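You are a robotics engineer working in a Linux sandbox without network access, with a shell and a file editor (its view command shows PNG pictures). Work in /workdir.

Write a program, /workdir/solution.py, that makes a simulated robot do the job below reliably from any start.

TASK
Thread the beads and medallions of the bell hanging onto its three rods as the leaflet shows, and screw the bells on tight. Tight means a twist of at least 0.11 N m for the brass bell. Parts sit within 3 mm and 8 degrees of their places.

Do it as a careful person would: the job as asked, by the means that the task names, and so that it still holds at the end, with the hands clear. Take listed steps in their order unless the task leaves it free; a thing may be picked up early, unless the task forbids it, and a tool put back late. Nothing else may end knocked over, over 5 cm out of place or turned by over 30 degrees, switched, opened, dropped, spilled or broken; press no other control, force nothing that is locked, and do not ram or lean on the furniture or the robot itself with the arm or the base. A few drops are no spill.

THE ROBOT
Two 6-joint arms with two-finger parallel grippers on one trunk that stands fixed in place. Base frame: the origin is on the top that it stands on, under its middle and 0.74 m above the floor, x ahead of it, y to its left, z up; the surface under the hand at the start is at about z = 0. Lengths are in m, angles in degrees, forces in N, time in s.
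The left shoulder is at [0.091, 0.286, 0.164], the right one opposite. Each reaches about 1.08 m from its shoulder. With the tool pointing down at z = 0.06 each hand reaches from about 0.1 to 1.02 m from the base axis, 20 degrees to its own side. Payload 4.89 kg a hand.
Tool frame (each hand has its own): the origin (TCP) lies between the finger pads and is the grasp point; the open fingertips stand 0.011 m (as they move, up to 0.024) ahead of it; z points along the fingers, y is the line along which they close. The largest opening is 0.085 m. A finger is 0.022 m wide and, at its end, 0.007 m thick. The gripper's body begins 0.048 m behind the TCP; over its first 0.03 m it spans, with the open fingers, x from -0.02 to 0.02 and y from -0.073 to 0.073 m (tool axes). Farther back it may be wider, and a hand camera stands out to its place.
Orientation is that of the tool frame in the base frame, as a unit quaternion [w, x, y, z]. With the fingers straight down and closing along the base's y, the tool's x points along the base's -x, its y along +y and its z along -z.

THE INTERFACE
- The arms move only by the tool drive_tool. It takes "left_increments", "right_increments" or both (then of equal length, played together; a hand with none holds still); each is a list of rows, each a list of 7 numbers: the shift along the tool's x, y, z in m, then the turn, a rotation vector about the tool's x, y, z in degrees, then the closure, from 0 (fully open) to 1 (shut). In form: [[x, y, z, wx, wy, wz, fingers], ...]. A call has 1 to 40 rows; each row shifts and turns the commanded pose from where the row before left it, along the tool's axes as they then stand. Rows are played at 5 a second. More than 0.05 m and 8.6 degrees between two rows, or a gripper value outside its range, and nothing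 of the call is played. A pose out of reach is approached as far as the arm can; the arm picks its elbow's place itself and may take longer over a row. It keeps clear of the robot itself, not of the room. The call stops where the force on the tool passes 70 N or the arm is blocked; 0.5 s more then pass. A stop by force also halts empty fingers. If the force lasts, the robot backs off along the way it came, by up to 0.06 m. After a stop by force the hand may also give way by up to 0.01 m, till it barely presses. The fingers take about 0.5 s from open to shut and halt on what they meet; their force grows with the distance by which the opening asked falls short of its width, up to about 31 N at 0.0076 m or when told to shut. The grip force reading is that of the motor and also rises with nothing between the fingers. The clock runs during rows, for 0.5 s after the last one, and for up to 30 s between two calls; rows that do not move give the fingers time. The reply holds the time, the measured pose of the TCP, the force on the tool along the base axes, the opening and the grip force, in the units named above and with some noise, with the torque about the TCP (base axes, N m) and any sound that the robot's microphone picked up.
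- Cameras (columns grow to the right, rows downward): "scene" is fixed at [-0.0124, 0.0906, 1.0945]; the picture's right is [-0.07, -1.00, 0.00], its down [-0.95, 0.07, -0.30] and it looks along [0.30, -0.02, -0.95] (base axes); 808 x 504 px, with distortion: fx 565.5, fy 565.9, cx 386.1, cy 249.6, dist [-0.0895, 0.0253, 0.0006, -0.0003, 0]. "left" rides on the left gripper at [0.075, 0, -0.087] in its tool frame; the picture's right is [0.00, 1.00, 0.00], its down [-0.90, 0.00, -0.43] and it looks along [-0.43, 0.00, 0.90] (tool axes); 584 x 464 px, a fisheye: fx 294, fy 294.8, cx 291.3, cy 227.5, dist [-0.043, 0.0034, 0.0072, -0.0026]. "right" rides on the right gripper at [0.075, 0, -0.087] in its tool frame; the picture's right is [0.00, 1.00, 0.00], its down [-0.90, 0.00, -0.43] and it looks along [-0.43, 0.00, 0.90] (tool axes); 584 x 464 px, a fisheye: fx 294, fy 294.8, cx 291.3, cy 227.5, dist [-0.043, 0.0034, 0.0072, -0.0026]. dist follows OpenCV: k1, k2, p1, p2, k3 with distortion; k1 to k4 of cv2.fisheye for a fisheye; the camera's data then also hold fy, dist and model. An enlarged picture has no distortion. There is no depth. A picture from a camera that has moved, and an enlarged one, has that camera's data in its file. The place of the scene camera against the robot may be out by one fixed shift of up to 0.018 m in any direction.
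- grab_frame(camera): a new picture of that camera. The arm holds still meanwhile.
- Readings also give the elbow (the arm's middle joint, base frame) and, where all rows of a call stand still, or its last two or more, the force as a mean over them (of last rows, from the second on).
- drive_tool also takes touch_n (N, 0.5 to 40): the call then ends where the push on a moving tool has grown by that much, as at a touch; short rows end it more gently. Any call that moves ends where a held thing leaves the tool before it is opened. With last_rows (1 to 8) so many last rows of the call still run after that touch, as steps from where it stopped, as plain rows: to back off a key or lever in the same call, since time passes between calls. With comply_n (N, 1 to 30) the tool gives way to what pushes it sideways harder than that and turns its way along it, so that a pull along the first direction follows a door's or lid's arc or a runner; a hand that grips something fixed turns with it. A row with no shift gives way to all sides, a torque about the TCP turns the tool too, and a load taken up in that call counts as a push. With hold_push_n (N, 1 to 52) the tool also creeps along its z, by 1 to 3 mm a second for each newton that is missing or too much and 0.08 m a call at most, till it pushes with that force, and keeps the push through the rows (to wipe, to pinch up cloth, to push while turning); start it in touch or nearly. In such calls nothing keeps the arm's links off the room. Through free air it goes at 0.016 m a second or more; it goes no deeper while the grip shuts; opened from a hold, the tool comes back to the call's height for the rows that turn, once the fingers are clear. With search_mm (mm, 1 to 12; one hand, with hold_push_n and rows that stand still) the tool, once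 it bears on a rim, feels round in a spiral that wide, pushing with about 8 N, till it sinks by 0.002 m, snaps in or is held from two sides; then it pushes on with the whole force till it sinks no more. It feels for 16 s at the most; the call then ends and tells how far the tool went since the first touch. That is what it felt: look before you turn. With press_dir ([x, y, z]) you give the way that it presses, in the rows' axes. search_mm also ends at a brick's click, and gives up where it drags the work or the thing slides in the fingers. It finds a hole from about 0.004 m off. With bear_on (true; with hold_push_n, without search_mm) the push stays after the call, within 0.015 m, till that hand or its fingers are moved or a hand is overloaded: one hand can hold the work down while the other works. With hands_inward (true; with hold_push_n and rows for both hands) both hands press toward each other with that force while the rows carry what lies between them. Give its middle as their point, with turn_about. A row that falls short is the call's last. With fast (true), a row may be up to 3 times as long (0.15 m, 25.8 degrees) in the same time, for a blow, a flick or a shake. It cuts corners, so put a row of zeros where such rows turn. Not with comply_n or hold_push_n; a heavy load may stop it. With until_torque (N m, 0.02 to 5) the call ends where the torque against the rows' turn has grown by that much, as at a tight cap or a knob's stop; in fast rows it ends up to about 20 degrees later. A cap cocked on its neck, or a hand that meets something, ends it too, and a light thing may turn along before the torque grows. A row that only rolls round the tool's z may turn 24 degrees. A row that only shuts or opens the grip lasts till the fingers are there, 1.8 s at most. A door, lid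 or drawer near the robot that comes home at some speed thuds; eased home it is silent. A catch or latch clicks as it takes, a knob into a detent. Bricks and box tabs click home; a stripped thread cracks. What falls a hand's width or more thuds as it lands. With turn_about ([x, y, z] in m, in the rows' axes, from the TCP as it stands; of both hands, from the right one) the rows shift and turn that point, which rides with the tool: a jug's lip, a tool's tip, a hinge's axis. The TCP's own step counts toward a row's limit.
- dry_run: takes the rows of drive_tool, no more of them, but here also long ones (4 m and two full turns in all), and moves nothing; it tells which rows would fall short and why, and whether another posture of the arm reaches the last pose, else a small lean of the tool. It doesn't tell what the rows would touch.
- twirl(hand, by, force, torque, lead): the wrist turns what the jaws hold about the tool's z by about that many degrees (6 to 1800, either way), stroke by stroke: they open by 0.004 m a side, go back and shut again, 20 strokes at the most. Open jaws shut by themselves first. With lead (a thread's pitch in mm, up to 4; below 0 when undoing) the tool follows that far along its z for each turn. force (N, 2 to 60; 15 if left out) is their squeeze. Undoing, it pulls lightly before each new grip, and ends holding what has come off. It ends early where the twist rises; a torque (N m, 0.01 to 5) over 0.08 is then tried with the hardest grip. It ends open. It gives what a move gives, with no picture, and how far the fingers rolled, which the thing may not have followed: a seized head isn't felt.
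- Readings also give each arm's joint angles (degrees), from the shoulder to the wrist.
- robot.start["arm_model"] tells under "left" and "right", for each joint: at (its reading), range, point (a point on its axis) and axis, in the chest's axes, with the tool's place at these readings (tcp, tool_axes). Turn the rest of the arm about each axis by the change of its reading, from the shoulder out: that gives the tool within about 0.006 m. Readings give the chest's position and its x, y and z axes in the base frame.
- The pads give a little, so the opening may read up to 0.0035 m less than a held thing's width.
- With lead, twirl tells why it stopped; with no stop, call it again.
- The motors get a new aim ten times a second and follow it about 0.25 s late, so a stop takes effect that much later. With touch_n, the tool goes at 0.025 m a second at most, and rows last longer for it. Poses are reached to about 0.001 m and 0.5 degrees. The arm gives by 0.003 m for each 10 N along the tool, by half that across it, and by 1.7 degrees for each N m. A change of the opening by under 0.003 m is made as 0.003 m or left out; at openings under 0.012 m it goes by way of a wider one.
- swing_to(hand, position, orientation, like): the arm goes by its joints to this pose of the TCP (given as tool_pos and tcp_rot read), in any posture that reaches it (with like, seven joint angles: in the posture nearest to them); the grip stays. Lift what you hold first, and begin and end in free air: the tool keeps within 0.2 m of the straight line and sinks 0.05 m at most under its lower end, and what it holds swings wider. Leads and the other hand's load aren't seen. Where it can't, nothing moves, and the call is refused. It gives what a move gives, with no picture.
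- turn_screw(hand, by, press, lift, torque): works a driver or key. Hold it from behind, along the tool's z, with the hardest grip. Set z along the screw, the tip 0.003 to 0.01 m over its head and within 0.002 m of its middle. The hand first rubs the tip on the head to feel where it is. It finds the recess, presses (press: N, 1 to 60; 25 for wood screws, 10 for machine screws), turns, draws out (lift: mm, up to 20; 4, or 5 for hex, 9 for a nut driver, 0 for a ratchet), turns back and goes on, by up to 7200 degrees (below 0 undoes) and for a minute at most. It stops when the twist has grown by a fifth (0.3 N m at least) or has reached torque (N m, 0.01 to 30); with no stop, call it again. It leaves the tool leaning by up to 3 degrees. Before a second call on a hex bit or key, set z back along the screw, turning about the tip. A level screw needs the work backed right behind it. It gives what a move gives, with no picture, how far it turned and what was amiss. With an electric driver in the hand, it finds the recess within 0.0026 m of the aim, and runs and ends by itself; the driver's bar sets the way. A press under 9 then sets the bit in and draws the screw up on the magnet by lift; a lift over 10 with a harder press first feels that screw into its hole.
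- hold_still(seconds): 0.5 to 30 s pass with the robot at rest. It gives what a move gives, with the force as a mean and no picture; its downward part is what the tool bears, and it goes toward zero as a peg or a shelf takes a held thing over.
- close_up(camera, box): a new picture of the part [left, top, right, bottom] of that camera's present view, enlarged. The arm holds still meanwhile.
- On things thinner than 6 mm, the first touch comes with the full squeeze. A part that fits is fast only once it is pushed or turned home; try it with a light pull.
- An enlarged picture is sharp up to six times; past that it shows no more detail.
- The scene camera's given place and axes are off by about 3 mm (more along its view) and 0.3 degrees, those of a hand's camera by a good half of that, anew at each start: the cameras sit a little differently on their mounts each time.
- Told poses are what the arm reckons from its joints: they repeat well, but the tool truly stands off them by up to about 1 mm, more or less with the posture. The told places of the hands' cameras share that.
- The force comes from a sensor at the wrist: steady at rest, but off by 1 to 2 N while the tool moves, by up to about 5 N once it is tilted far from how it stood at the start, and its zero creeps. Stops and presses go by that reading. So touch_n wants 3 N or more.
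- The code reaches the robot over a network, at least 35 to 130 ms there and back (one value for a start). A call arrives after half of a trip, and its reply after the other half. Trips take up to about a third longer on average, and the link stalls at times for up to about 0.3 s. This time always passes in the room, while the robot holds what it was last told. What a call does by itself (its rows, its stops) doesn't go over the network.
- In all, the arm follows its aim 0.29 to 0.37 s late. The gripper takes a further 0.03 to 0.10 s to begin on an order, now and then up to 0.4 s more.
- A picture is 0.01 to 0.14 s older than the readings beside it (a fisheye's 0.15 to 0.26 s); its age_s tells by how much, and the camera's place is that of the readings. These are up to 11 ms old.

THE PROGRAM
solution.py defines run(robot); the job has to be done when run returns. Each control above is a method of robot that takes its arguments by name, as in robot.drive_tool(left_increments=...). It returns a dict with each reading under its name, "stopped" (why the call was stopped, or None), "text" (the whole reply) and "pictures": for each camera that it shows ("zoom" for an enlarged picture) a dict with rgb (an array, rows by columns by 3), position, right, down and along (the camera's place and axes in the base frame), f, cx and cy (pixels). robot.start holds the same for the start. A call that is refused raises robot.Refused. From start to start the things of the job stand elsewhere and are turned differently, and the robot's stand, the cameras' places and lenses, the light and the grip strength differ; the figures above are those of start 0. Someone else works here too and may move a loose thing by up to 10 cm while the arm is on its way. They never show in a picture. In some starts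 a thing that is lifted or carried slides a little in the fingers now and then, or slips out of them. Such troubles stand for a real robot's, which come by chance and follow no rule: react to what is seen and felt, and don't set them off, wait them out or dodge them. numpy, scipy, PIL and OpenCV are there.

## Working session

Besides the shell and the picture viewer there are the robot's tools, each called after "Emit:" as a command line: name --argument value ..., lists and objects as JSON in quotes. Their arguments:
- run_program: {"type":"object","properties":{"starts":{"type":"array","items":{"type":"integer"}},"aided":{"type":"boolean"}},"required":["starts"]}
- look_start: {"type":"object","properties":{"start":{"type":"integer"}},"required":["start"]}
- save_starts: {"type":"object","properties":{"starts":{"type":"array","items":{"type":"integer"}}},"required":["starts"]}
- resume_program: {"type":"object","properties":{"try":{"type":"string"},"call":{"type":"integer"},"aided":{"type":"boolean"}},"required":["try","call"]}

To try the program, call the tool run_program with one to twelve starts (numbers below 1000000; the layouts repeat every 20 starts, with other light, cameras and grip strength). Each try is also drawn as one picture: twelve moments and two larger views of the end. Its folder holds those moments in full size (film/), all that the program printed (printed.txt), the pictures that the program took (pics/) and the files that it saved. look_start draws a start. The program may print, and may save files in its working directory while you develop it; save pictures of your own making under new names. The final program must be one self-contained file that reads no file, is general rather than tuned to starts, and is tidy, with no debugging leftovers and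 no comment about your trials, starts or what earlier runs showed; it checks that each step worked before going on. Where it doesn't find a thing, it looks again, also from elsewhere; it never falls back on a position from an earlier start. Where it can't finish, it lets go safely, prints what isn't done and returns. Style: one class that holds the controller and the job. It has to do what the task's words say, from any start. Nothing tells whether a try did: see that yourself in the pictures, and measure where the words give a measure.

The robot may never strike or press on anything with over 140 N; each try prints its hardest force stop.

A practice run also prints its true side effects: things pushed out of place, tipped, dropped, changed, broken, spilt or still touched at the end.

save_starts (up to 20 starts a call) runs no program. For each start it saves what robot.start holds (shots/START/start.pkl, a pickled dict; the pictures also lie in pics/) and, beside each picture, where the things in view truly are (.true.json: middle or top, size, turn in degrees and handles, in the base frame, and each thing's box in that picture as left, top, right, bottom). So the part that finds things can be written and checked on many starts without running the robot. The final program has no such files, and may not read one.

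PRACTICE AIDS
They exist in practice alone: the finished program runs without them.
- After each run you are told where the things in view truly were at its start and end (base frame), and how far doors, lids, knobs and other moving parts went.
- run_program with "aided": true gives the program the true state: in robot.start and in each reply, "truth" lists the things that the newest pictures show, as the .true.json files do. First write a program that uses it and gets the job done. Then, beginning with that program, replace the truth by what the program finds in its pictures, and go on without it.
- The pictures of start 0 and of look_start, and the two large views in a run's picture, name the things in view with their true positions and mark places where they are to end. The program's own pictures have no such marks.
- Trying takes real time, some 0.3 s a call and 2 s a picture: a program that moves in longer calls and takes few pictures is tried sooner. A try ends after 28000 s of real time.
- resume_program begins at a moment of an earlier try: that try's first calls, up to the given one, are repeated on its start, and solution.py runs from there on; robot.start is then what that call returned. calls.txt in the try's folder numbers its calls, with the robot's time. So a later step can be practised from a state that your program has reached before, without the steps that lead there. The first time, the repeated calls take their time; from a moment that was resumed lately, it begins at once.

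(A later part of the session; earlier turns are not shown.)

Emit:
run_program --starts '[12,13,14,15,16,18,19,0,3,8,17,6]' --aided true

```text
start 12: the program ran to its end; ended at 453 s after 444 calls; force stops 0; side effects: none; picture: runs/014_start12/film.png
truly, at the start (base frame, m): green round bead middle [0.279, 0.271, 0.015], turned -92.0 degrees; blue mirror medallion middle [0.348, -0.337, 0.027], turned -85.0 degrees; yellow barrel bead middle [0.341, 0.269, 0.018], turned -92.0 degrees; yellow barrel bead middle [0.277, 0.205, 0.018], turned -92.0 degrees; orange mirror medallion middle [0.343, -0.271, 0.027], turned -85.0 degrees; pink round bead middle [0.339, 0.203, 0.015], turned -92.0 degrees; green round bead middle [0.275, 0.139, 0.015], turned -92.0 degrees; blue mirror medallion middle [0.353, -0.403, 0.027], turned -85.0 degrees; yellow barrel bead middle [0.337, 0.137, 0.018], turned -92.0 degrees; brass bell middle [0.281, -0.276, 0.024], turned -85.0 degrees; brass bell middle [0.286, -0.342, 0.024], turned -85.0 degrees; brass bell middle [0.291, -0.408, 0.024], turned -85.0 degrees; bell hanging leaflet middle [0.58, -0.311, 0.133], turned -100.0 degrees; hanger bar middle [0.295, -0.08, 0.076], turned -90.0 degrees; bead bar holder middle [0.295, -0.08, 0.014], turned -90.0 degrees; bead tray middle [0.308, 0.204, 0.007], turned -92.0 degrees
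truly, at the end (base frame, m): green round bead middle [0.295, -0.16, 0.049], turned -96.0 degrees; blue mirror medallion middle [0.295, 0.0, 0.081], turned -91.0 degrees; yellow barrel bead middle [0.295, 0.0, 0.116], turned 135.0 degrees; yellow barrel bead middle [0.295, -0.08, 0.052], turned -94.0 degrees; orange mirror medallion middle [0.295, -0.08, 0.087], turned -91.0 degrees; pink round bead middle [0.338, 0.203, 0.015], turned -92.0 degrees; green round bead middle [0.295, -0.001, 0.049], turned -94.0 degrees; blue mirror medallion middle [0.295, -0.16, 0.081], turned -90.0 degrees; yellow barrel bead middle [0.336, 0.137, 0.018], turned -92.0 degrees; brass bell middle [0.28, -0.276, 0.024], turned -85.0 degrees; brass bell middle [0.286, -0.342, 0.024], turned -85.0 degrees; brass bell middle [0.291, -0.408, 0.024], turned -85.0 degrees
Stopped: no yellow bead is found.
Not done: the yellow bead is not on the left rod.
Not done: the bell is not on the left rod.
Not done: no bell is tight on the left rod.
Not done: the pink bead is not on the middle rod.
Not done: the bell is not on the middle rod.
Not done: no bell is tight on the middle rod.
Not done: the yellow bead is not on the right rod.
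Not done: the bell is not on the right rod.
Not done: no bell is tight on the right rod.

start 13: the program ran to its end; ended at 718 s after 567 calls; force stops 0; side effects: none; picture: runs/014_start13/film.png
truly, at the start (base frame, m): green round bead middle [0.269, 0.256, 0.015], turned -80.0 degrees; blue mirror medallion middle [0.34, -0.345, 0.027], turned -87.0 degrees; yellow barrel bead middle [0.33, 0.267, 0.018], turned -80.0 degrees; yellow barrel bead middle [0.281, 0.191, 0.018], turned -80.0 degrees; orange mirror medallion middle [0.337, -0.279, 0.027], turned -87.0 degrees; pink round bead middle [0.342, 0.202, 0.015], turned -80.0 degrees; green round bead middle [0.292, 0.126, 0.015], turned -80.0 degrees; blue mirror medallion middle [0.344, -0.411, 0.027], turned -87.0 degrees; yellow barrel bead middle [0.353, 0.137, 0.018], turned -80.0 degrees; brass bell middle [0.275, -0.282, 0.024], turned -87.0 degrees; brass bell middle [0.278, -0.348, 0.024], turned -87.0 degrees; brass bell middle [0.282, -0.414, 0.024], turned -87.0 degrees; bell hanging leaflet middle [0.582, -0.315, 0.133], turned -88.0 degrees; hanger bar middle [0.295, -0.08, 0.076], turned -90.0 degrees; bead bar holder middle [0.295, -0.08, 0.014], turned -90.0 degrees
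truly, at the end (base frame, m): green round bead middle [0.295, -0.16, 0.049], turned -70.0 degrees; blue mirror medallion middle [0.295, 0.0, 0.081], turned -91.0 degrees; yellow barrel bead middle [0.295, -0.16, 0.116], turned -80.0 degrees; yellow barrel bead middle [0.296, 0.0, 0.116], turned -80.0 degrees; orange mirror medallion middle [0.294, -0.08, 0.087], turned -90.0 degrees; pink round bead middle [0.294, -0.08, 0.119], turned -79.0 degrees; green round bead middle [0.296, 0.0, 0.049], turned -68.0 degrees; blue mirror medallion middle [0.295, -0.16, 0.081], turned -91.0 degrees; yellow barrel bead middle [0.296, -0.08, 0.052], turned -72.0 degrees; brass bell middle [0.295, 0.0, 0.147], turned -130.0 degrees; brass bell middle [0.295, -0.08, 0.147], turned -168.0 degrees; brass bell middle [0.295, -0.16, 0.147], turned -133.0 degrees

start 14: the program ran to its end; ended at 1666 s after 1426 calls; force stops 0; side effects: none; picture: runs/014_start14/film.png
truly, at the start (base frame, m): green round bead middle [0.269, 0.256, 0.015], turned -79.0 degrees; blue mirror medallion middle [0.341, -0.343, 0.027], turned -87.0 degrees; yellow barrel bead middle [0.329, 0.268, 0.018], turned -79.0 degrees; yellow barrel bead middle [0.281, 0.191, 0.018], turned -79.0 degrees; orange mirror medallion middle [0.337, -0.277, 0.027], turned -87.0 degrees; pink round bead middle [0.342, 0.203, 0.015], turned -79.0 degrees; green round bead middle [0.293, 0.126, 0.015], turned -79.0 degrees; blue mirror medallion middle [0.345, -0.409, 0.027], turned -87.0 degrees; yellow barrel bead middle [0.354, 0.138, 0.018], turned -79.0 degrees; brass bell middle [0.275, -0.28, 0.024], turned -87.0 degrees; brass bell middle [0.279, -0.346, 0.024], turned -87.0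 degrees; brass bell middle [0.283, -0.412, 0.024], turned -87.0 degrees; bell hanging leaflet middle [0.553, -0.41, 0.133], turned -94.0 degrees; hanger bar middle [0.295, -0.08, 0.076], turned -90.0 degrees; bead bar holder middle [0.295, -0.08, 0.014], turned -90.0 degrees; bell tray middle [0.31, -0.344, 0.007], turned -87.0 degrees
truly, at the end (base frame, m): green round bead middle [0.295, -0.161, 0.049], turned -73.0 degrees; blue mirror medallion middle [0.295, 0.0, 0.081], turned -92.0 degrees; yellow barrel bead middle [0.295, -0.16, 0.116], turned -77.0 degrees; yellow barrel bead middle [0.295, 0.0, 0.116], turned -74.0 degrees; orange mirror medallion middle [0.295, -0.08, 0.087], turned -91.0 degrees; pink round bead middle [0.295, -0.08, 0.119], turned -80.0 degrees; green round bead middle [0.295, -0.001, 0.049], turned -68.0 degrees; blue mirror medallion middle [0.295, -0.16, 0.081], turned -94.0 degrees; yellow barrel bead middle [0.296, -0.08, 0.052], turned -72.0 degrees; brass bell middle [0.295, 0.0, 0.147], turned -133.0 degrees; brass bell middle [0.295, -0.08, 0.147], turned -180.0 degrees; brass bell middle [0.295, -0.16, 0.147], turned -160.0 degrees

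start 15: the program ran to its end; ended at 723 s after 576 calls; force stops 0; side effects: none; picture: runs/014_start15/film.png
truly, at the start (base frame, m): green round bead middle [0.279, 0.256, 0.015], turned -90.0 degrees; blue mirror medallion middle [0.344, -0.362, 0.027], turned -94.0 degrees; yellow barrel bead middle [0.341, 0.256, 0.018], turned -90.0 degrees; yellow barrel bead middle [0.279, 0.19, 0.018], turned -90.0 degrees; orange mirror medallion middle [0.348, -0.296, 0.027], turned -94.0 degrees; pink round bead middle [0.341, 0.19, 0.015], turned -90.0 degrees; green round bead middle [0.279, 0.124, 0.015], turned -90.0 degrees; blue mirror medallion middle [0.34, -0.428, 0.027], turned -94.0 degrees; yellow barrel bead middle [0.341, 0.124, 0.018], turned -90.0 degrees; brass bell middle [0.286, -0.292, 0.024], turned -94.0 degrees; brass bell middle [0.282, -0.358, 0.024], turned -94.0 degrees; brass bell middle [0.278, -0.424, 0.024], turned -94.0 degrees; bell hanging leaflet middle [0.545, -0.366, 0.133], turned -87.0 degrees; hanger bar middle [0.295, -0.08, 0.076], turned -90.0 degrees; bead bar holder middle [0.295, -0.08, 0.014], turned -90.0 degrees; bell tray middle [0.313, -0.36, 0.007], turned -94.0 degrees
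truly, at the end (base frame, m): green round bead middle [0.295, -0.16, 0.049], turned -91.0 degrees; blue mirror medallion middle [0.296, -0.001, 0.081], turned -90.0 degrees; yellow barrel bead middle [0.295, -0.16, 0.116], turned -91.0 degrees; yellow barrel bead middle [0.295, -0.001, 0.116], turned -91.0 degrees; orange mirror medallion middle [0.295, -0.08, 0.087], turned -91.0 degrees; pink round bead middle [0.295, -0.08, 0.119], turned -91.0 degrees; green round bead middle [0.296, -0.001, 0.049], turned -90.0 degrees; blue mirror medallion middle [0.295, -0.16, 0.081], turned -91.0 degrees; yellow barrel bead middle [0.295, -0.081, 0.052], turned -90.0 degrees; brass bell middle [0.295, 0.0, 0.147], turned -130.0 degrees; brass bell middle [0.295, -0.08, 0.147], turned 180.0 degrees; brass bell middle [0.295, -0.16, 0.147], turned -148.0 degrees

start 16: the program ran to its end; ended at 808 s after 603 calls; force stops 0; side effects: none; picture: runs/014_start16/film.png
truly, at the start (base frame, m): green round bead middle [0.229, 0.254, 0.015], turned -90.0 degrees; blue mirror medallion middle [0.284, -0.355, 0.027], turned -99.0 degrees; yellow barrel bead middle [0.291, 0.254, 0.018], turned -90.0 degrees; yellow barrel bead middle [0.23, 0.188, 0.018], turned -90.0 degrees; orange mirror medallion middle [0.294, -0.289, 0.027], turned -99.0 degrees; pink round bead middle [0.292, 0.188, 0.015], turned -90.0 degrees; green round bead middle [0.23, 0.122, 0.015], turned -90.0 degrees; blue mirror medallion middle [0.274, -0.42, 0.027], turned -99.0 degrees; yellow barrel bead middle [0.292, 0.122, 0.018], turned -90.0 degrees; brass bell middle [0.233, -0.28, 0.024], turned -99.0 degrees; brass bell middle [0.223, -0.345, 0.024], turned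 -99.0 degrees; brass bell middle [0.212, -0.41, 0.024], turned -99.0 degrees; bell hanging leaflet middle [0.519, -0.355, 0.133], turned -81.0 degrees; hanger bar middle [0.245, -0.08, 0.076], turned -90.0 degrees
truly, at the end (base frame, m): green round bead middle [0.245, -0.16, 0.049], turned -31.0 degrees; blue mirror medallion middle [0.246, 0.0, 0.081], turned -91.0 degrees; yellow barrel bead middle [0.245, -0.16, 0.116], turned -91.0 degrees; yellow barrel bead middle [0.246, 0.0, 0.116], turned -92.0 degrees; orange mirror medallion middle [0.245, -0.08, 0.087], turned -90.0 degrees; pink round bead middle [0.245, -0.08, 0.119], turned -92.0 degrees; green round bead middle [0.246, 0.0, 0.049], turned -90.0 degrees; blue mirror medallion middle [0.245, -0.16, 0.081], turned -91.0 degrees; yellow barrel bead middle [0.245, -0.081, 0.052], turned -89.0 degrees; brass bell middle [0.245, 0.0, 0.147], turned -180.0 degrees; brass bell middle [0.245, -0.08, 0.147], turned 177.0 degrees; brass bell middle [0.245, -0.16, 0.147], turned -143.0 degrees

start 18: the program ran to its end; ended at 784 s after 612 calls; force stops 0; side effects: none; picture: runs/014_start18/film.png
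truly, at the start (base frame, m): green round bead middle [0.284, 0.249, 0.015], turned -91.0 degrees; blue mirror medallion middle [0.341, -0.35, 0.027], turned -90.0 degrees; yellow barrel bead middle [0.346, 0.248, 0.018], turned -91.0 degrees; yellow barrel bead middle [0.283, 0.183, 0.018], turned -91.0 degrees; orange mirror medallion middle [0.341, -0.284, 0.027], turned -90.0 degrees; pink round bead middle [0.345, 0.182, 0.015], turned -91.0 degrees; green round bead middle [0.282, 0.117, 0.015], turned -91.0 degrees; blue mirror medallion middle [0.341, -0.416, 0.027], turned -90.0 degrees; yellow barrel bead middle [0.344, 0.116, 0.018], turned -91.0 degrees; brass bell middle [0.279, -0.284, 0.024], turned -90.0 degrees; brass bell middle [0.279, -0.35, 0.024], turned -90.0 degrees; brass bell middle [0.279, -0.416, 0.024], turned -90.0 degrees; bell hanging leaflet middle [0.558, -0.309, 0.133], turned -77.0 degrees; hanger bar middle [0.295, -0.08, 0.076], turned -90.0 degrees; bead bar holder middle [0.295, -0.08, 0.014], turned -90.0 degrees; bell tray middle [0.31, -0.35, 0.007], turned -90.0 degrees
truly, at the end (base frame, m): green round bead middle [0.295, -0.16, 0.049], turned -94.0 degrees; blue mirror medallion middle [0.295, 0.0, 0.081], turned -92.0 degrees; yellow barrel bead middle [0.295, -0.16, 0.116], turned -93.0 degrees; yellow barrel bead middle [0.296, -0.001, 0.116], turned -93.0 degrees; orange mirror medallion middle [0.296, -0.08, 0.087], turned -91.0 degrees; pink round bead middle [0.296, -0.08, 0.119], turned -95.0 degrees; green round bead middle [0.295, 0.0, 0.049], turned -94.0 degrees; blue mirror medallion middle [0.295, -0.16, 0.081], turned -92.0 degrees; yellow barrel bead middle [0.295, -0.081, 0.052], turned -93.0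 degrees; brass bell middle [0.295, 0.0, 0.147], turned -140.0 degrees; brass bell middle [0.295, -0.08, 0.147], turned 164.0 degrees; brass bell middle [0.295, -0.16, 0.147], turned -136.0 degrees

start 19: the program ran to its end; ended at 751 s after 579 calls; force stops 0; side effects: none; picture: runs/014_start19/film.png
truly, at the start (base frame, m): green round bead middle [0.263, 0.302, 0.015], turned -80.0 degrees; blue mirror medallion middle [0.344, -0.291, 0.027], turned -89.0 degrees; yellow barrel bead middle [0.324, 0.313, 0.018], turned -80.0 degrees; yellow barrel bead middle [0.274, 0.237, 0.018], turned -80.0 degrees; orange mirror medallion middle [0.342, -0.225, 0.027], turned -89.0 degrees; pink round bead middle [0.335, 0.248, 0.015], turned -80.0 degrees; green round bead middle [0.286, 0.172, 0.015], turned -80.0 degrees; blue mirror medallion middle [0.345, -0.357, 0.027], turned -89.0 degrees; yellow barrel bead middle [0.347, 0.183, 0.018], turned -80.0 degrees; brass bell middle [0.28, -0.226, 0.024], turned -89.0 degrees; brass bell middle [0.282, -0.292, 0.024], turned -89.0 degrees; brass bell middle [0.283, -0.358, 0.024], turned -89.0 degrees; hanger bar middle [0.295, -0.03, 0.076], turned -90.0 degrees; bead bar holder middle [0.295, -0.03, 0.014], turned -90.0 degrees; bell hanging leaflet middle [0.575, -0.291, 0.133], turned -82.0 degrees
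truly, at the end (base frame, m): green round bead middle [0.295, -0.109, 0.049], turned -46.0 degrees; blue mirror medallion middle [0.296, 0.05, 0.081], turned -92.0 degrees; yellow barrel bead middle [0.295, -0.11, 0.116], turned -80.0 degrees; yellow barrel bead middle [0.296, 0.05, 0.116], turned -80.0 degrees; orange mirror medallion middle [0.296, -0.03, 0.087], turned -91.0 degrees; pink round bead middle [0.296, -0.03, 0.119], turned -81.0 degrees; green round bead middle [0.296, 0.05, 0.049], turned -67.0 degrees; blue mirror medallion middle [0.295, -0.11, 0.081], turned -91.0 degrees; yellow barrel bead middle [0.295, -0.03, 0.052], turned -70.0 degrees; brass bell middle [0.295, 0.05, 0.147], turned -138.0 degrees; brass bell middle [0.295, -0.03, 0.147], turned -162.0 degrees; brass bell middle [0.295, -0.11, 0.147], turned -152.0 degrees

start 0: the program ran to its end; ended at 740 s after 591 calls; force stops 0; side effects: none; picture: runs/014_start0/film.png
truly, at the start (base frame, m): green round bead middle [0.285, 0.27, 0.015], turned -90.0 degrees; blue mirror medallion middle [0.341, -0.34, 0.027], turned -95.0 degrees; yellow barrel bead middle [0.347, 0.27, 0.018], turned -90.0 degrees; yellow barrel bead middle [0.285, 0.204, 0.018], turned -90.0 degrees; orange mirror medallion middle [0.346, -0.274, 0.027], turned -95.0 degrees; pink round bead middle [0.347, 0.204, 0.015], turned -90.0 degrees; green round bead middle [0.285, 0.138, 0.015], turned -90.0 degrees; blue mirror medallion middle [0.335, -0.405, 0.027], turned -95.0 degrees; yellow barrel bead middle [0.347, 0.138, 0.018], turned -90.0 degrees; brass bell middle [0.284, -0.269, 0.024], turned -95.0 degrees; brass bell middle [0.279, -0.335, 0.024], turned -95.0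 degrees; brass bell middle [0.273, -0.4, 0.024], turned -95.0 degrees; hanger bar middle [0.295, -0.08, 0.076], turned -90.0 degrees; bell hanging leaflet middle [0.55, -0.34, 0.133], turned -91.0 degrees; bead bar holder middle [0.295, -0.08, 0.014], turned -90.0 degrees; bead tray middle [0.316, 0.204, 0.007], turned -90.0 degrees
truly, at the end (base frame, m): green round bead middle [0.294, -0.161, 0.049], turned -92.0 degrees; blue mirror medallion middle [0.295, 0.0, 0.081], turned -91.0 degrees; yellow barrel bead middle [0.294, -0.16, 0.116], turned -101.0 degrees; yellow barrel bead middle [0.295, 0.0, 0.116], turned -92.0 degrees; orange mirror medallion middle [0.295, -0.08, 0.087], turned -91.0 degrees; pink round bead middle [0.295, -0.08, 0.119], turned -92.0 degrees; green round bead middle [0.295, 0.0, 0.049], turned -91.0 degrees; blue mirror medallion middle [0.294, -0.16, 0.081], turned -91.0 degrees; yellow barrel bead middle [0.295, -0.08, 0.052], turned -91.0 degrees; brass bell middle [0.295, 0.0, 0.147], turned -137.0 degrees; brass bell middle [0.295, -0.08, 0.147], turned -160.0 degrees; brass bell middle [0.295, -0.16, 0.147], turned -151.0 degrees

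start 3: the program ran to its end; ended at 781 s after 633 calls; force stops 0; side effects: none; picture: runs/014_start3/film.png
truly, at the start (base frame, m): green round bead middle [0.234, 0.199, 0.015], turned -86.0 degrees; blue mirror medallion middle [0.291, -0.4, 0.027], turned -90.0 degrees; yellow barrel bead middle [0.295, 0.203, 0.018], turned -86.0 degrees; yellow barrel bead middle [0.238, 0.133, 0.018], turned -86.0 degrees; orange mirror medallion middle [0.291, -0.334, 0.027], turned -90.0 degrees; pink round bead middle [0.3, 0.137, 0.015], turned -86.0 degrees; green round bead middle [0.242, 0.067, 0.015], turned -86.0 degrees; blue mirror medallion middle [0.291, -0.466, 0.027], turned -90.0 degrees; yellow barrel bead middle [0.304, 0.071, 0.018], turned -86.0 degrees; brass bell middle [0.229, -0.334, 0.024], turned -90.0 degrees; brass bell middle [0.229, -0.4, 0.024], turned -90.0 degrees; brass bell middle [0.229, -0.466, 0.024], turned -90.0 degrees; bell hanging leaflet middle [0.515, -0.445, 0.133], turned -93.0 degrees; hanger bar middle [0.245, -0.13, 0.076], turned -90.0 degrees; bell tray middle [0.26, -0.4, 0.007], turned -90.0 degrees; bead bar holder middle [0.245, -0.13, 0.014], turned -90.0 degrees
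truly, at the end (base frame, m): green round bead middle [0.245, -0.21, 0.049], turned -81.0 degrees; blue mirror medallion middle [0.245, -0.05, 0.081], turned -91.0 degrees; yellow barrel bead middle [0.245, -0.21, 0.116], turned -85.0 degrees; yellow barrel bead middle [0.245, -0.05, 0.116], turned -87.0 degrees; orange mirror medallion middle [0.246, -0.13, 0.087], turned -91.0 degrees; pink round bead middle [0.246, -0.13, 0.119], turned -87.0 degrees; green round bead middle [0.245, -0.05, 0.049], turned -82.0 degrees; blue mirror medallion middle [0.245, -0.21, 0.081], turned -91.0 degrees; yellow barrel bead middle [0.245, -0.13, 0.052], turned -83.0 degrees; brass bell middle [0.245, -0.05, 0.147], turned -174.0 degrees; brass bell middle [0.245, -0.13, 0.147], turned -173.0 degrees; brass bell middle [0.245, -0.21, 0.147], turned -117.0 degrees

start 8: the program ran to its end; ended at 698 s after 577 calls; force stops 0; side effects: none; picture: runs/014_start8/film.png
truly, at the start (base frame, m): green round bead middle [0.276, 0.239, 0.015], turned -83.0 degrees; blue mirror medallion middle [0.35, -0.336, 0.027], turned -90.0 degrees; yellow barrel bead middle [0.338, 0.247, 0.018], turned -83.0 degrees; yellow barrel bead middle [0.284, 0.174, 0.018], turned -83.0 degrees; orange mirror medallion middle [0.35, -0.27, 0.027], turned -90.0 degrees; pink round bead middle [0.345, 0.181, 0.015], turned -83.0 degrees; green round bead middle [0.292, 0.108, 0.015], turned -83.0 degrees; blue mirror medallion middle [0.35, -0.402, 0.027], turned -90.0 degrees; yellow barrel bead middle [0.353, 0.116, 0.018], turned -83.0 degrees; brass bell middle [0.288, -0.27, 0.024], turned -90.0 degrees; brass bell middle [0.288, -0.336, 0.024], turned -90.0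 degrees; brass bell middle [0.288, -0.402, 0.024], turned -90.0 degrees; bell hanging leaflet middle [0.582, -0.303, 0.133], turned -91.0 degrees; bead tray middle [0.315, 0.178, 0.007], turned -83.0 degrees; hanger bar middle [0.295, -0.08, 0.076], turned -90.0 degrees; bead bar holder middle [0.295, -0.08, 0.014], turned -90.0 degrees
truly, at the end (base frame, m): green round bead middle [0.295, -0.16, 0.049], turned -66.0 degrees; blue mirror medallion middle [0.295, 0.001, 0.081], turned -91.0 degrees; yellow barrel bead middle [0.295, -0.159, 0.116], turned -81.0 degrees; yellow barrel bead middle [0.296, 0.001, 0.116], turned -83.0 degrees; orange mirror medallion middle [0.295, -0.079, 0.087], turned -90.0 degrees; pink round bead middle [0.295, -0.079, 0.119], turned -84.0 degrees; green round bead middle [0.295, 0.001, 0.049], turned -75.0 degrees; blue mirror medallion middle [0.295, -0.159, 0.081], turned -89.0 degrees; yellow barrel bead middle [0.295, -0.08, 0.052], turned -72.0 degrees; brass bell middle [0.295, 0.0, 0.147], turned -140.0 degrees; brass bell middle [0.295, -0.08, 0.147], turned -162.0 degrees; brass bell middle [0.313, -0.4, 0.019], turned -133.0 degrees
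Stopped: no bell is found.
Not done: the bell is not on the right rod.
Not done: no bell is tight on the right rod.

start 17: the program ran to its end; ended at 303 s after 277 calls; force stops 0; side effects: none; picture: runs/014_start17/film.png
truly, at the start (base frame, m): green round bead middle [0.271, 0.245, 0.015], turned -84.0 degrees; blue mirror medallion middle [0.333, -0.362, 0.027], turned -93.0 degrees; yellow barrel bead middle [0.333, 0.252, 0.018], turned -84.0 degrees; yellow barrel bead middle [0.278, 0.18, 0.018], turned -84.0 degrees; orange mirror medallion middle [0.337, -0.296, 0.027], turned -93.0 degrees; pink round bead middle [0.34, 0.186, 0.015], turned -84.0 degrees; green round bead middle [0.286, 0.114, 0.015], turned -84.0 degrees; blue mirror medallion middle [0.329, -0.428, 0.027], turned -93.0 degrees; yellow barrel bead middle [0.347, 0.121, 0.018], turned -84.0 degrees; brass bell middle [0.275, -0.292, 0.024], turned -93.0 degrees; brass bell middle [0.271, -0.358, 0.024], turned -93.0 degrees; brass bell middle [0.267, -0.424, 0.024], turned -93.0 degrees; bell hanging leaflet middle [0.57, -0.403, 0.133], turned -84.0 degrees; hanger bar middle [0.295, -0.08, 0.076], turned -90.0 degrees; bead bar holder middle [0.295, -0.08, 0.014], turned -90.0 degrees; bead tray middle [0.309, 0.183, 0.007], turned -84.0 degrees
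truly, at the end (base frame, m): green round bead middle [0.294, -0.16, 0.049], turned -72.0 degrees; blue mirror medallion middle [0.296, 0.001, 0.081], turned -90.0 degrees; yellow barrel bead middle [0.332, 0.252, 0.018], turned -84.0 degrees; yellow barrel bead middle [0.278, 0.18, 0.018], turned -84.0 degrees; orange mirror medallion middle [0.415, -0.079, 0.008], turned -103.0 degrees; pink round bead middle [0.34, 0.187, 0.015], turned -84.0 degrees; green round bead middle [0.296, 0.0, 0.049], turned -75.0 degrees; blue mirror medallion middle [0.329, -0.428, 0.027], turned -93.0 degrees; yellow barrel bead middle [0.296, -0.08, 0.052], turned -70.0 degrees; brass bell middle [0.275, -0.292, 0.024], turned -93.0 degrees; brass bell middle [0.271, -0.358, 0.024], turned -93.0 degrees; brass bell middle [0.267, -0.424, 0.024], turned -93.0 degrees
Stopped: no orange medallion is found.
Not done: the yellow bead is not on the left rod.
Not done: the bell is not on the left rod.
Not done: no bell is tight on the left rod.
Not done: the orange medallion is not on the middle rod.
Not done: the pink bead is not on the middle rod.
Not done: the bell is not on the middle rod.
Not done: no bell is tight on the middle rod.
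Not done: the blue medallion is not on the right rod.
Not done: the yellow bead is not on the right rod.
Not done: the bell is not on the right rod.
Not done: no bell is tight on the right rod.

start 6: the program ran to its end; ended at 91 s after 58 calls; force stops 0; side effects: none; picture: runs/014_start6/film.png
truly, at the start (base frame, m): green round bead middle [0.219, 0.312, 0.015], turned -87.0 degrees; blue mirror medallion middle [0.289, -0.291, 0.027], turned -93.0 degrees; yellow barrel bead middle [0.281, 0.315, 0.018], turned -87.0 degrees; yellow barrel bead middle [0.222, 0.246, 0.018], turned -87.0 degrees; orange mirror medallion middle [0.293, -0.226, 0.027], turned -93.0 degrees; pink round bead middle [0.284, 0.249, 0.015], turned -87.0 degrees; green round bead middle [0.225, 0.18, 0.015], turned -87.0 degrees; blue mirror medallion middle [0.286, -0.357, 0.027], turned -93.0 degrees; yellow barrel bead middle [0.287, 0.183, 0.018], turned -87.0 degrees; brass bell middle [0.231, -0.222, 0.024], turned -93.0 degrees; brass bell middle [0.228, -0.288, 0.024], turned -93.0 degrees; brass bell middle [0.224, -0.354, 0.024], turned -93.0 degrees; hanger bar middle [0.245, -0.03, 0.076], turned -90.0 degrees; bead bar holder middle [0.245, -0.03, 0.014], turned -90.0 degrees; bead tray middle [0.253, 0.248, 0.007], turned -87.0 degrees; bell hanging leaflet middle [0.532, -0.325, 0.133], turned -90.0 degrees
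truly, at the end (base frame, m): green round bead middle [0.219, 0.312, 0.015], turned -87.0 degrees; blue mirror medallion middle [0.289, -0.291, 0.027], turned -93.0 degrees; yellow barrel bead middle [0.281, 0.315, 0.018], turned -87.0 degrees; yellow barrel bead middle [0.222, 0.246, 0.018], turned -87.0 degrees; orange mirror medallion middle [0.293, -0.226, 0.027], turned -93.0 degrees; pink round bead middle [0.284, 0.249, 0.015], turned -87.0 degrees; green round bead middle [0.225, 0.18, 0.015], turned -87.0 degrees; blue mirror medallion middle [0.286, -0.357, 0.027], turned -93.0 degrees; yellow barrel bead middle [0.287, 0.183, 0.018], turned -87.0 degrees; brass bell middle [0.231, -0.222, 0.024], turned -93.0 degrees; brass bell middle [0.228, -0.288, 0.024], turned -93.0 degrees; brass bell middle [0.224, -0.354, 0.024], turned -93.0 degrees
Stopped: the bar with its rods is not found.
Not done: the green bead is not on the left rod.
Not done: the blue medallion is not on the left rod.
Not done: the yellow bead is not on the left rod.
Not done: the bell is not on the left rod.
Not done: no bell is tight on the left rod.
Not done: the yellow bead is not on the middle rod.
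Not done: the orange medallion is not on the middle rod.
Not done: the pink bead is not on the middle rod.
Not done: the bell is not on the middle rod.
Not done: no bell is tight on the middle rod.
Not done: the green bead is not on the right rod.
Not done: the blue medallion is not on the right rod.
Not done: the yellow bead is not on the right rod.
Not done: the bell is not on the right rod.
Not done: no bell is tight on the right rod.
```

```bash
cd /workdir; for s in 12 8 17; do echo == $s; grep -n -i -E "left the|HEARD|leaves|stopped in row.*(held|slip|left)" runs/014_start$s/log.txt | grep -v "changed by as much\|torque" | cut -c1-420 | head -5; done; echo; cut -c1-170 runs/014_start12/events.txt | grep -v survey | tail -14;  echo; cut -c1-170 runs/014_start8/events.txt | grep -v survey | tail -8; echo; cut -c1-170 runs/014_start17/events.txt | grep -v survey | tail -8; echo; cut -c1-170 runs/014_start6/log.txt | head -12; echo;  cut -c1-150 runs/014_start14/events.txt | awk '{print $2}' | sort | uniq -c
```

```text
== 12
== 8
1060: 630.5 drive_tool r 5 {} [0.2919, -0.4012, 0.2181] J6 -28.9 F [-0.6, 0.8, -0.9] T [-0.13, -0.04, 0.01] gap 0.0 stopped in row 5 (right hand): the held thing left the tool; the commanded pose is now the measured one 
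1061: 630.5 *** HEARD ['stopped in row 5 (right hand): the held thing left the tool; the commanded pose is now the measured one']
== 17
509: 225.4 drive_tool r 2 {} [0.2951, -0.0796, 0.2246] J6 -53.1 F [-0.1, 0.1, 0.3] T [0.01, 0.01, 0.01] gap 0.0 stopped in row 2 (right hand): the held thing left the tool; the commanded pose is now the measured one 
510: 225.4 *** HEARD ['heard: thud', 'stopped in row 2 (right hand): the held thing left the tool; the commanded pose is now the measured one']

 291.8 measure_held  -> True [ 0.2926  0.2522 15.1729] bore [-0.0052  0.0023 -1.    ]
 291.8 hover  -> True 
 296.8 lower_onto  -> True tip [0.2944 0.0006 0.135 ] F [-1.0, -0.2, 3.4] foot 0.1027
 301.3 on_rod  -> None 
 311.8 find [yellow bead,[0.3407 0.2677 0.018 ]] -> <yellow bead [0.336  0.1369 0.018 ] z[0. 0. 1.] yaw0.0 s0.73 c0.41> 
 317.3 look_closely  -> None 
 317.3 pick  -> False 
 333.4 find [yellow bead,[0.336  0.1369 0.018 ]] -> <yellow bead [0.336  0.1366 0.018 ] z[0. 0. 1.] yaw0.0 s0.78 c0.41> 
 343.4 look_closely  -> None 
 343.4 pick  -> False 
 359.7 find [yellow bead,[0.336  0.1366 0.018 ]] -> <yellow bead [0.3101 0.0327 0.018 ] z[0. 0. 1.] yaw0.0 s0.57 c0.90> 
 370.6 look_closely  -> None 
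 370.6 pick  -> False 
 452.8 end

 617.0 tighten  -> True 
 617.0 run_down  -> True 
 617.0 find [bell,[ 0.2958 -0.1591  0.135 ]] -> <bell [ 0.2879 -0.4014  0.023 ] z[0. 0. 1.] yaw0.0 s0.85 c0.88> 
 623.7 look_closely  -> <bell [ 0.2883 -0.4015  0.023 ] z[0. 0. 1.] yaw0.0 s0.76 c0.87> 
 630.5 HEARD ['stopped in row 5 (right hand): the held thing left the tool; the commanded pose is now the measured one']
 630.5 pick  -> False 
 638.6 on_rod  -> None 
 697.8 end

 212.2 look_closely  -> <orange medallion [ 0.3376 -0.2958  0.027 ] z[0. 0. 1.] yaw86.5 s0.78 c0.97> 
 219.3 pick  -> True 
 223.6 measure_held  -> True [-0.2426 -0.1295 22.2967] bore [ 0.0044 -0.0069 -1.    ]
 223.6 hover  -> True 
 225.4 HEARD ['heard: thud', 'stopped in row 2 (right hand): the held thing left the tool; the commanded pose is now the measured one']
 225.4 lower_onto  -> False tip [ 0.2952 -0.0795  0.135 ] F [-0.1, 0.1, 0.3] foot 0.1803
 234.5 on_rod  -> None 
 302.6 end

   2.7 drive_tool l 10 {} [0.4496, 0.2997, 0.6204] J6 -2.0 F [-0.1, -0.1, -0.3] T [0.01, -0.01, -0.01] gap 0.0853  
   4.0 drive_tool r 3 {} [0.4731, 0.0392, 0.3601] J6 35.4 F [0.3, -0.7, -0.5] T [0.06, 0.05, -0.01] gap 0.0853  
   7.1 drive_tool r 11 {} [0.4497, -0.2998, 0.6194] J6 -2.1 F [0.1, 0.0, -0.6] T [0.0, 0.02, -0.01] gap 0.0853  
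   9.6 drive_tool r 9 {} [0.33, -0.0898, 0.3594] J6 32.5 F [-0.1, 0.4, -0.7] T [-0.07, -0.02, -0.01] gap 0.0853  
  10.7 drive_tool r 2 {} [0.3304, -0.0904, 0.2996] J6 32.3 F [0.1, -0.1, 0.1] T [0.02, 0.02, 0.01] gap 0.0853  
  11.8 hold_still r 0 {'seconds': 0.5} [0.3305, -0.0904, 0.2999] J6 32.3 F [0.1, -0.2, 0.2] T [0.02, 0.01, 0.01] gap 0.0853  
  11.8 grab_frame pic 1
  13.4 drive_tool r 2 {} [0.3302, -0.0905, 0.3598] J6 32.3 F [0.0, -0.1, -1.1] T [0.01, -0.02, -0.02] gap 0.0853  
  15.9 drive_tool r 9 {} [0.4494, -0.3, 0.6198] J6 -2.2 F [-0.7, -0.3, -0.3] T [0.03, -0.09, -0.01] gap 0.0853  
  18.3 drive_tool l 8 {} [0.3307, 0.1702, 0.3604] J6 21.4 F [0.3, -0.4, 0.0] T [0.04, 0.04, 0.01] gap 0.0853  
  19.4 drive_tool l 2 {} [0.3302, 0.1697, 0.3003] J6 21.4 F [-0.1, 0.2, 0.1] T [-0.04, -0.02, 0.01] gap 0.0853  
  20.5 hold_still l 0 {'seconds': 0.5} [0.3303, 0.1698, 0.3001] J6 21.4 F [-0.2, 0.4, 0.3] T [-0.07, -0.05, 0.02] gap 0.0853  

     12 add
      1 end
     12 find
     12 hover
     12 look_closely
     12 lower_onto
     12 measure_held
      4 measure_rods
      9 medallion_skew
     21 on_rod
     12 pick
      5 run_down
      2 survey
     23 tighten
    375 twist
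```

```bash
cd /workdir && for s in 12 13 14 15 16 18 19 0 3 8 17 6; do d=runs/014_start$s; echo $s $(stat -c %y $d/v001.pkl | cut -c12-19) $(stat -c %y $d/events.txt | cut -c12-19) $(stat -c %y $d/film.png | cut -c12-19) $(ls $d/v*.pkl | wc -l); done; ls runs/014_start13 | grep -v "^v" ; head -20 runs/014_start13/calls.txt | cut -c1-150; cut -c1-150 runs/014_start14/events.txt | awk '$1>440' | grep -v twist | head -70;  cut -c1-150 runs/014_start13/events.txt | awk '$1>380' | tail -45
```

```text
12 04:26:57 04:45:42 00:00:00 148
13 04:26:15 05:14:59 00:00:00 105
14 04:26:19 07:16:23 00:00:00 122
15 04:27:05 05:15:38 00:00:00 103
16 04:26:41 05:20:06 00:00:00 105
18 04:26:42 05:20:51 00:00:00 108
19 04:26:40 05:20:07 00:00:00 104
0 04:26:16 05:19:30 00:00:00 101
3 04:26:36 05:24:13 00:00:00 115
8 04:27:03 05:13:04 00:00:00 133
17 04:26:59 04:38:10 00:00:00 98
6 04:26:22 04:28:37 00:00:00 12
calls.txt
events.txt
film
film.png
fits.pkl
log.txt
pics
printed.txt
solution.py
1 1.1 s drive_tool
2 3.5 s drive_tool
3 5.8 s drive_tool
4 8.3 s drive_tool
5 9.3 s drive_tool
6 10.4 s hold_still
7 10.5 s grab_frame
8 12.0 s drive_tool
9 12.9 s drive_tool
10 13.9 s hold_still
11 14.0 s close_up
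12 14.0 s close_up
13 14.1 s close_up
14 15.0 s drive_tool
15 17.1 s drive_tool
16 17.9 s drive_tool
17 19.0 s hold_still
18 19.0 s close_up
19 19.1 s close_up
20 19.1 s close_up
 511.8 tighten  -> True 
 511.8 run_down  -> True 
 511.8 find [bell,[ 0.2952 -0.08    0.135 ]] -> <bell [ 0.2792 -0.3463  0.023 ] z[0. 0. 1.] yaw0.0 s0.85 c0.52> 
 517.6 look_closely  -> <bell [ 0.2784 -0.3462  0.023 ] z[0. 0. 1.] yaw0.0 s0.77 c0.86> 
 529.6 pick  -> True 
 534.0 measure_held  -> True [ 0.8016  0.1205 22.1591] bore [ 0.1771 -0.0161 -0.9841]
 534.0 hover  -> True 
 537.9 lower_onto  -> True tip [ 0.2943 -0.0798  0.135 ] F [-0.2, 0.2, 1.4] foot 0.1319
 547.7 on_rod  -> <bell [ 0.294  -0.0802  0.1483] z[0. 0. 1.] yaw-269.8 s0.82 c0.85> 
 547.7 add [bell,1] -> None 
 656.6 tighten  -> False 
 703.3 tighten  -> False 
 745.2 tighten  -> False 
 786.4 tighten  -> False 
 821.6 tighten  -> False 
 861.0 tighten  -> False 
 898.6 tighten  -> False 
 900.8 run_down  -> False 
 915.5 measure_rods  -> True right mount [-1.6495 -0.7688 -3.7515 -0.0618 -0.0283 -0.033 ] tips [[ 0.2947 -0.0002  0.135 ] [ 0.2946 -0.0802  0.135 ] [
 954.7 tighten  -> True 
 954.7 run_down  -> True 
 954.7 find [bell,[ 0.2948 -0.1602  0.135 ]] -> <bell [ 0.2832 -0.4122  0.023 ] z[0. 0. 1.] yaw0.0 s0.84 c0.88> 
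 961.6 look_closely  -> <bell [ 0.2819 -0.4135  0.023 ] z[0. 0. 1.] yaw0.0 s0.58 c0.89> 
 968.6 pick  -> True 
 972.9 measure_held  -> True [ 0.0128 -0.3175 20.5753] bore [ 0.2114 -0.0064 -0.9774]
 972.9 hover  -> True 
 976.9 lower_onto  -> True tip [ 0.2948 -0.16    0.135 ] F [0.3, 0.8, 2.8] foot 0.1324
 986.7 on_rod  -> <bell [ 0.295  -0.1605  0.1496] z[0. 0. 1.] yaw-269.9 s0.81 c0.87> 
 986.7 add [bell,2] -> None 
1039.3 tighten  -> False 
1131.9 tighten  -> False 
1170.7 tighten  -> False 
1219.4 tighten  -> False 
1255.4 tighten  -> False 
1307.3 tighten  -> False 
1352.6 tighten  -> False 
1390.2 tighten  -> False 
1392.2 run_down  -> False 
1406.8 measure_rods  -> True right mount [-1.5013 -0.9311 -3.8322 -0.0311  0.0386  0.0004] tips [[ 0.2948 -0.0001  0.135 ] [ 0.2946 -0.0801  0.135 ] [
1456.7 tighten  -> False 
1498.3 tighten  -> False 
1533.6 tighten  -> False 
1572.8 tighten  -> False 
1610.0 tighten  -> False 
1652.3 tighten  -> True 
1652.3 run_down  -> True 
1656.4 on_rod  -> <blue medallion [ 0.2946 -0.      0.0822] z[0. 0. 1.] yaw88.1 s0.62 c0.40> 
1656.4 medallion_skew  -> -1.761 
1659.0 on_rod  -> <orange medallion [ 0.2945 -0.0798  0.0871] z[0. 0. 1.] yaw89.3 s0.60 c0.53> 
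1659.0 medallion_skew  -> -0.570 
1661.4 on_rod  -> <blue medallion [ 0.2944 -0.1602  0.0821] z[0. 0. 1.] yaw86.8 s0.61 c0.41> 
1661.4 medallion_skew  -> -3.034 
1665.5 end
 467.4 tighten  -> True 
 467.4 run_down  -> True 
 467.4 find [bell,[ 0.2945 -0.0803  0.135 ]] -> <bell [ 0.2779 -0.3479  0.023 ] z[0. 0. 1.] yaw0.0 s0.86 c0.57> 
 474.5 look_closely  -> <bell [ 0.2776 -0.3481  0.023 ] z[0. 0. 1.] yaw0.0 s0.76 c0.87> 
 481.3 pick  -> True 
 485.7 measure_held  -> True [ 0.7809 -0.4572 22.645 ] bore [ 0.174  -0.0063 -0.9847]
 485.7 hover  -> True 
 489.8 lower_onto  -> True tip [ 0.2947 -0.0808  0.135 ] F [-1.3, 0.7, 0.4] foot 0.1315
 500.1 on_rod  -> <bell [ 0.2946 -0.0806  0.1488] z[0. 0. 1.] yaw90.0 s0.82 c0.88> 
 500.1 add [bell,1] -> None 
 567.5 twist  -> 0.000 
 571.3 twist  -> 0.050 
 573.2 twist  -> 0.070 
 575.1 twist  -> 0.110 
 577.0 twist  -> 0.110 
 579.0 twist  -> 0.110 
 580.9 twist  -> 0.170 
 582.9 twist  -> 0.170 
 584.8 twist  -> 0.200 
 586.0 tighten  -> True 
 586.0 run_down  -> True 
 586.0 find [bell,[ 0.2946 -0.1604  0.135 ]] -> <bell [ 0.2815 -0.4139  0.023 ] z[0. 0. 1.] yaw0.0 s0.83 c0.88> 
 593.2 look_closely  -> <bell [ 0.2814 -0.4139  0.023 ] z[0. 0. 1.] yaw0.0 s0.76 c0.87> 
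 600.0 pick  -> True 
 604.3 measure_held  -> True [-0.2965 -0.0308 21.3164] bore [ 0.1773 -0.0008 -0.9842]
 604.3 hover  -> True 
 608.4 lower_onto  -> True tip [ 0.2944 -0.1604  0.135 ] F [-1.0, 0.8, 0.5] foot 0.1322
 618.3 on_rod  -> <bell [ 0.2944 -0.1608  0.149 ] z[0. 0. 1.] yaw89.9 s0.80 c0.87> 
 618.3 add [bell,2] -> None 
 687.8 twist  -> 0.000 
 691.6 twist  -> 0.060 
 693.5 twist  -> 0.090 
 695.4 twist  -> 0.150 
 697.3 twist  -> 0.160 
 699.2 twist  -> 0.190 
 701.1 twist  -> 0.230 
 702.4 tighten  -> True 
 702.4 run_down  -> True 
 708.4 on_rod  -> <blue medallion [ 0.2948 -0.0001  0.0816] z[0. 0. 1.] yaw89.4 s0.61 c0.41> 
 708.4 medallion_skew  -> -0.425 
 711.0 on_rod  -> <orange medallion [ 0.2943 -0.0803  0.086 ] z[0. 0. 1.] yaw89.7 s0.57 c0.51> 
 711.0 medallion_skew  -> -0.154 
 713.4 on_rod  -> <blue medallion [ 0.2944 -0.1601  0.0818] z[0. 0. 1.] yaw89.5 s0.62 c0.43> 
 713.4 medallion_skew  -> -0.351 
 717.6 end
```

```bash
cd /workdir && awk '$1>=296 && $1<318' runs/014_start12/log.txt | cut -c1-200 | grep -v "dry_run\|drive_tool\|hold_still"| head -40
```

```text
 296.8 *** lower_onto  -> True tip [0.2944 0.0006 0.135 ] F [-1.0, -0.2, 3.4] foot 0.1027
 301.3 close_up pic 84
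 301.3 > on_rod [pic84,0,[green bead,blue medallion,yellow bead]]
 301.3   fit 84 barrel_outline [0.2945 0.0007 0.1164] d [0.1 0.1 0.4] rot [0. 0. 0.] score 0.71
 301.3       yellow bead share 0.19
 301.3 *** on_rod  -> None 
 301.3 > find [yellow bead,[0.3407 0.2677 0.018 ]]
 301.3 > survey [[0.3407 0.2677 0.3   ],[yellow bead]]
 304.9 grab_frame pic 85
 304.9 close_up pic 86
 304.9   fit 86 barrel_outline [ 0.3046 -0.0757  0.018 ] d [ 0.8 16.7  0. ] rot [0. 0. 0.] score 0.58
 304.9       yellow bead share 0.48
 304.9   fit 86 medallion_outline [ 0.3026 -0.085   0.027 ] d [-0.3 -1.4  0. ] rot [ 0.   0.  -5.2] score 0.42
 304.9       orange medallion share 0.07
 304.9   fit 86 medallion_outline [ 0.305  -0.0832  0.027 ] d [2.2 0.4 0. ] rot [ 0.   0.  -8.4] score 0.41
 304.9       orange medallion share 0.07
 304.9   fit 86 medallion_outline [ 0.3066 -0.0846  0.027 ] d [ 3.7 -1.   0. ] rot [0.  0.  9.1] score 0.45
 304.9       orange medallion share 0.06
 304.9   fit 86 medallion_outline [ 0.301  -0.0745  0.027 ] d [-1.9  9.1  0. ] rot [ 0.   0.  -6.1] score 0.49
 304.9       orange medallion share 0.06
 304.9   fit 86 medallion_outline [ 0.3091 -0.0761  0.027 ] d [6.2 7.5 0. ] rot [  0.    0.  -18.9] score 0.44
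 304.9       orange medallion share 0.07
 304.9   fit 86 medallion_outline [ 0.3015 -0.0833  0.027 ] d [-1.4  0.3  0. ] rot [  0.    0.  -18.3] score 0.44
 304.9       orange medallion share 0.06
 304.9   fit 86 bell_outline [ 0.3059 -0.0879  0.023 ] d [ 2.6 -0.4  0. ] rot [0. 0. 0.] score 0.69
 304.9       bell share 0.42
 304.9 close_up pic 87
 304.9   fit 87 barrel_outline [0.3356 0.1371 0.018 ] d [-0.2 -4.5  0. ] rot [0. 0. 0.] score 0.7
 304.9       yellow bead share 0.25
 304.9   fit 87 bell_outline [0.3355 0.1475 0.023 ] d [0.6 4.2 0. ] rot [0. 0. 0.] score 0.25
 304.9       bell share 0.14
 304.9 *** survey [[0.3407 0.2677 0.3   ],[yellow bead]] -> None [<bell [ 0.2913 -0.4078  0.023 ] z[0. 0. 1.] yaw0.0 s0.85 c0.86>,<bell [ 0.286 -0.342  0.023] z[0. 0. 1.] yaw0.0 s0.81 c0.51>,<bell [ 0
 304.9 > survey [[0.33 0.17 0.3 ],[yellow bead]]
 308.2 grab_frame pic 88
 308.2 close_up pic 89
 308.2   fit 89 barrel_outline [ 0.3079 -0.0518  0.018 ] d [0.8 2.3 0. ] rot [0. 0. 0.] score 0.53
 308.2       yellow bead share 0.42
 308.2   fit 89 bell_outline [ 0.3075 -0.0529  0.023 ] d [ 1.1 -1.9  0. ] rot [0. 0. 0.] score 0.54
 308.2       bell share 0.37
 308.2 *** survey [[0.33 0.17 0.3 ],[yellow bead]] -> None [<bell [ 0.2913 -0.4078  0.023 ] z[0. 0. 1.] yaw0.0 s0.85 c0.86>,<bell [ 0.286 -0.342  0.023] z[0. 0. 1.] yaw0.0 s0.81 c0.51>,<bell [ 0.2805 
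```

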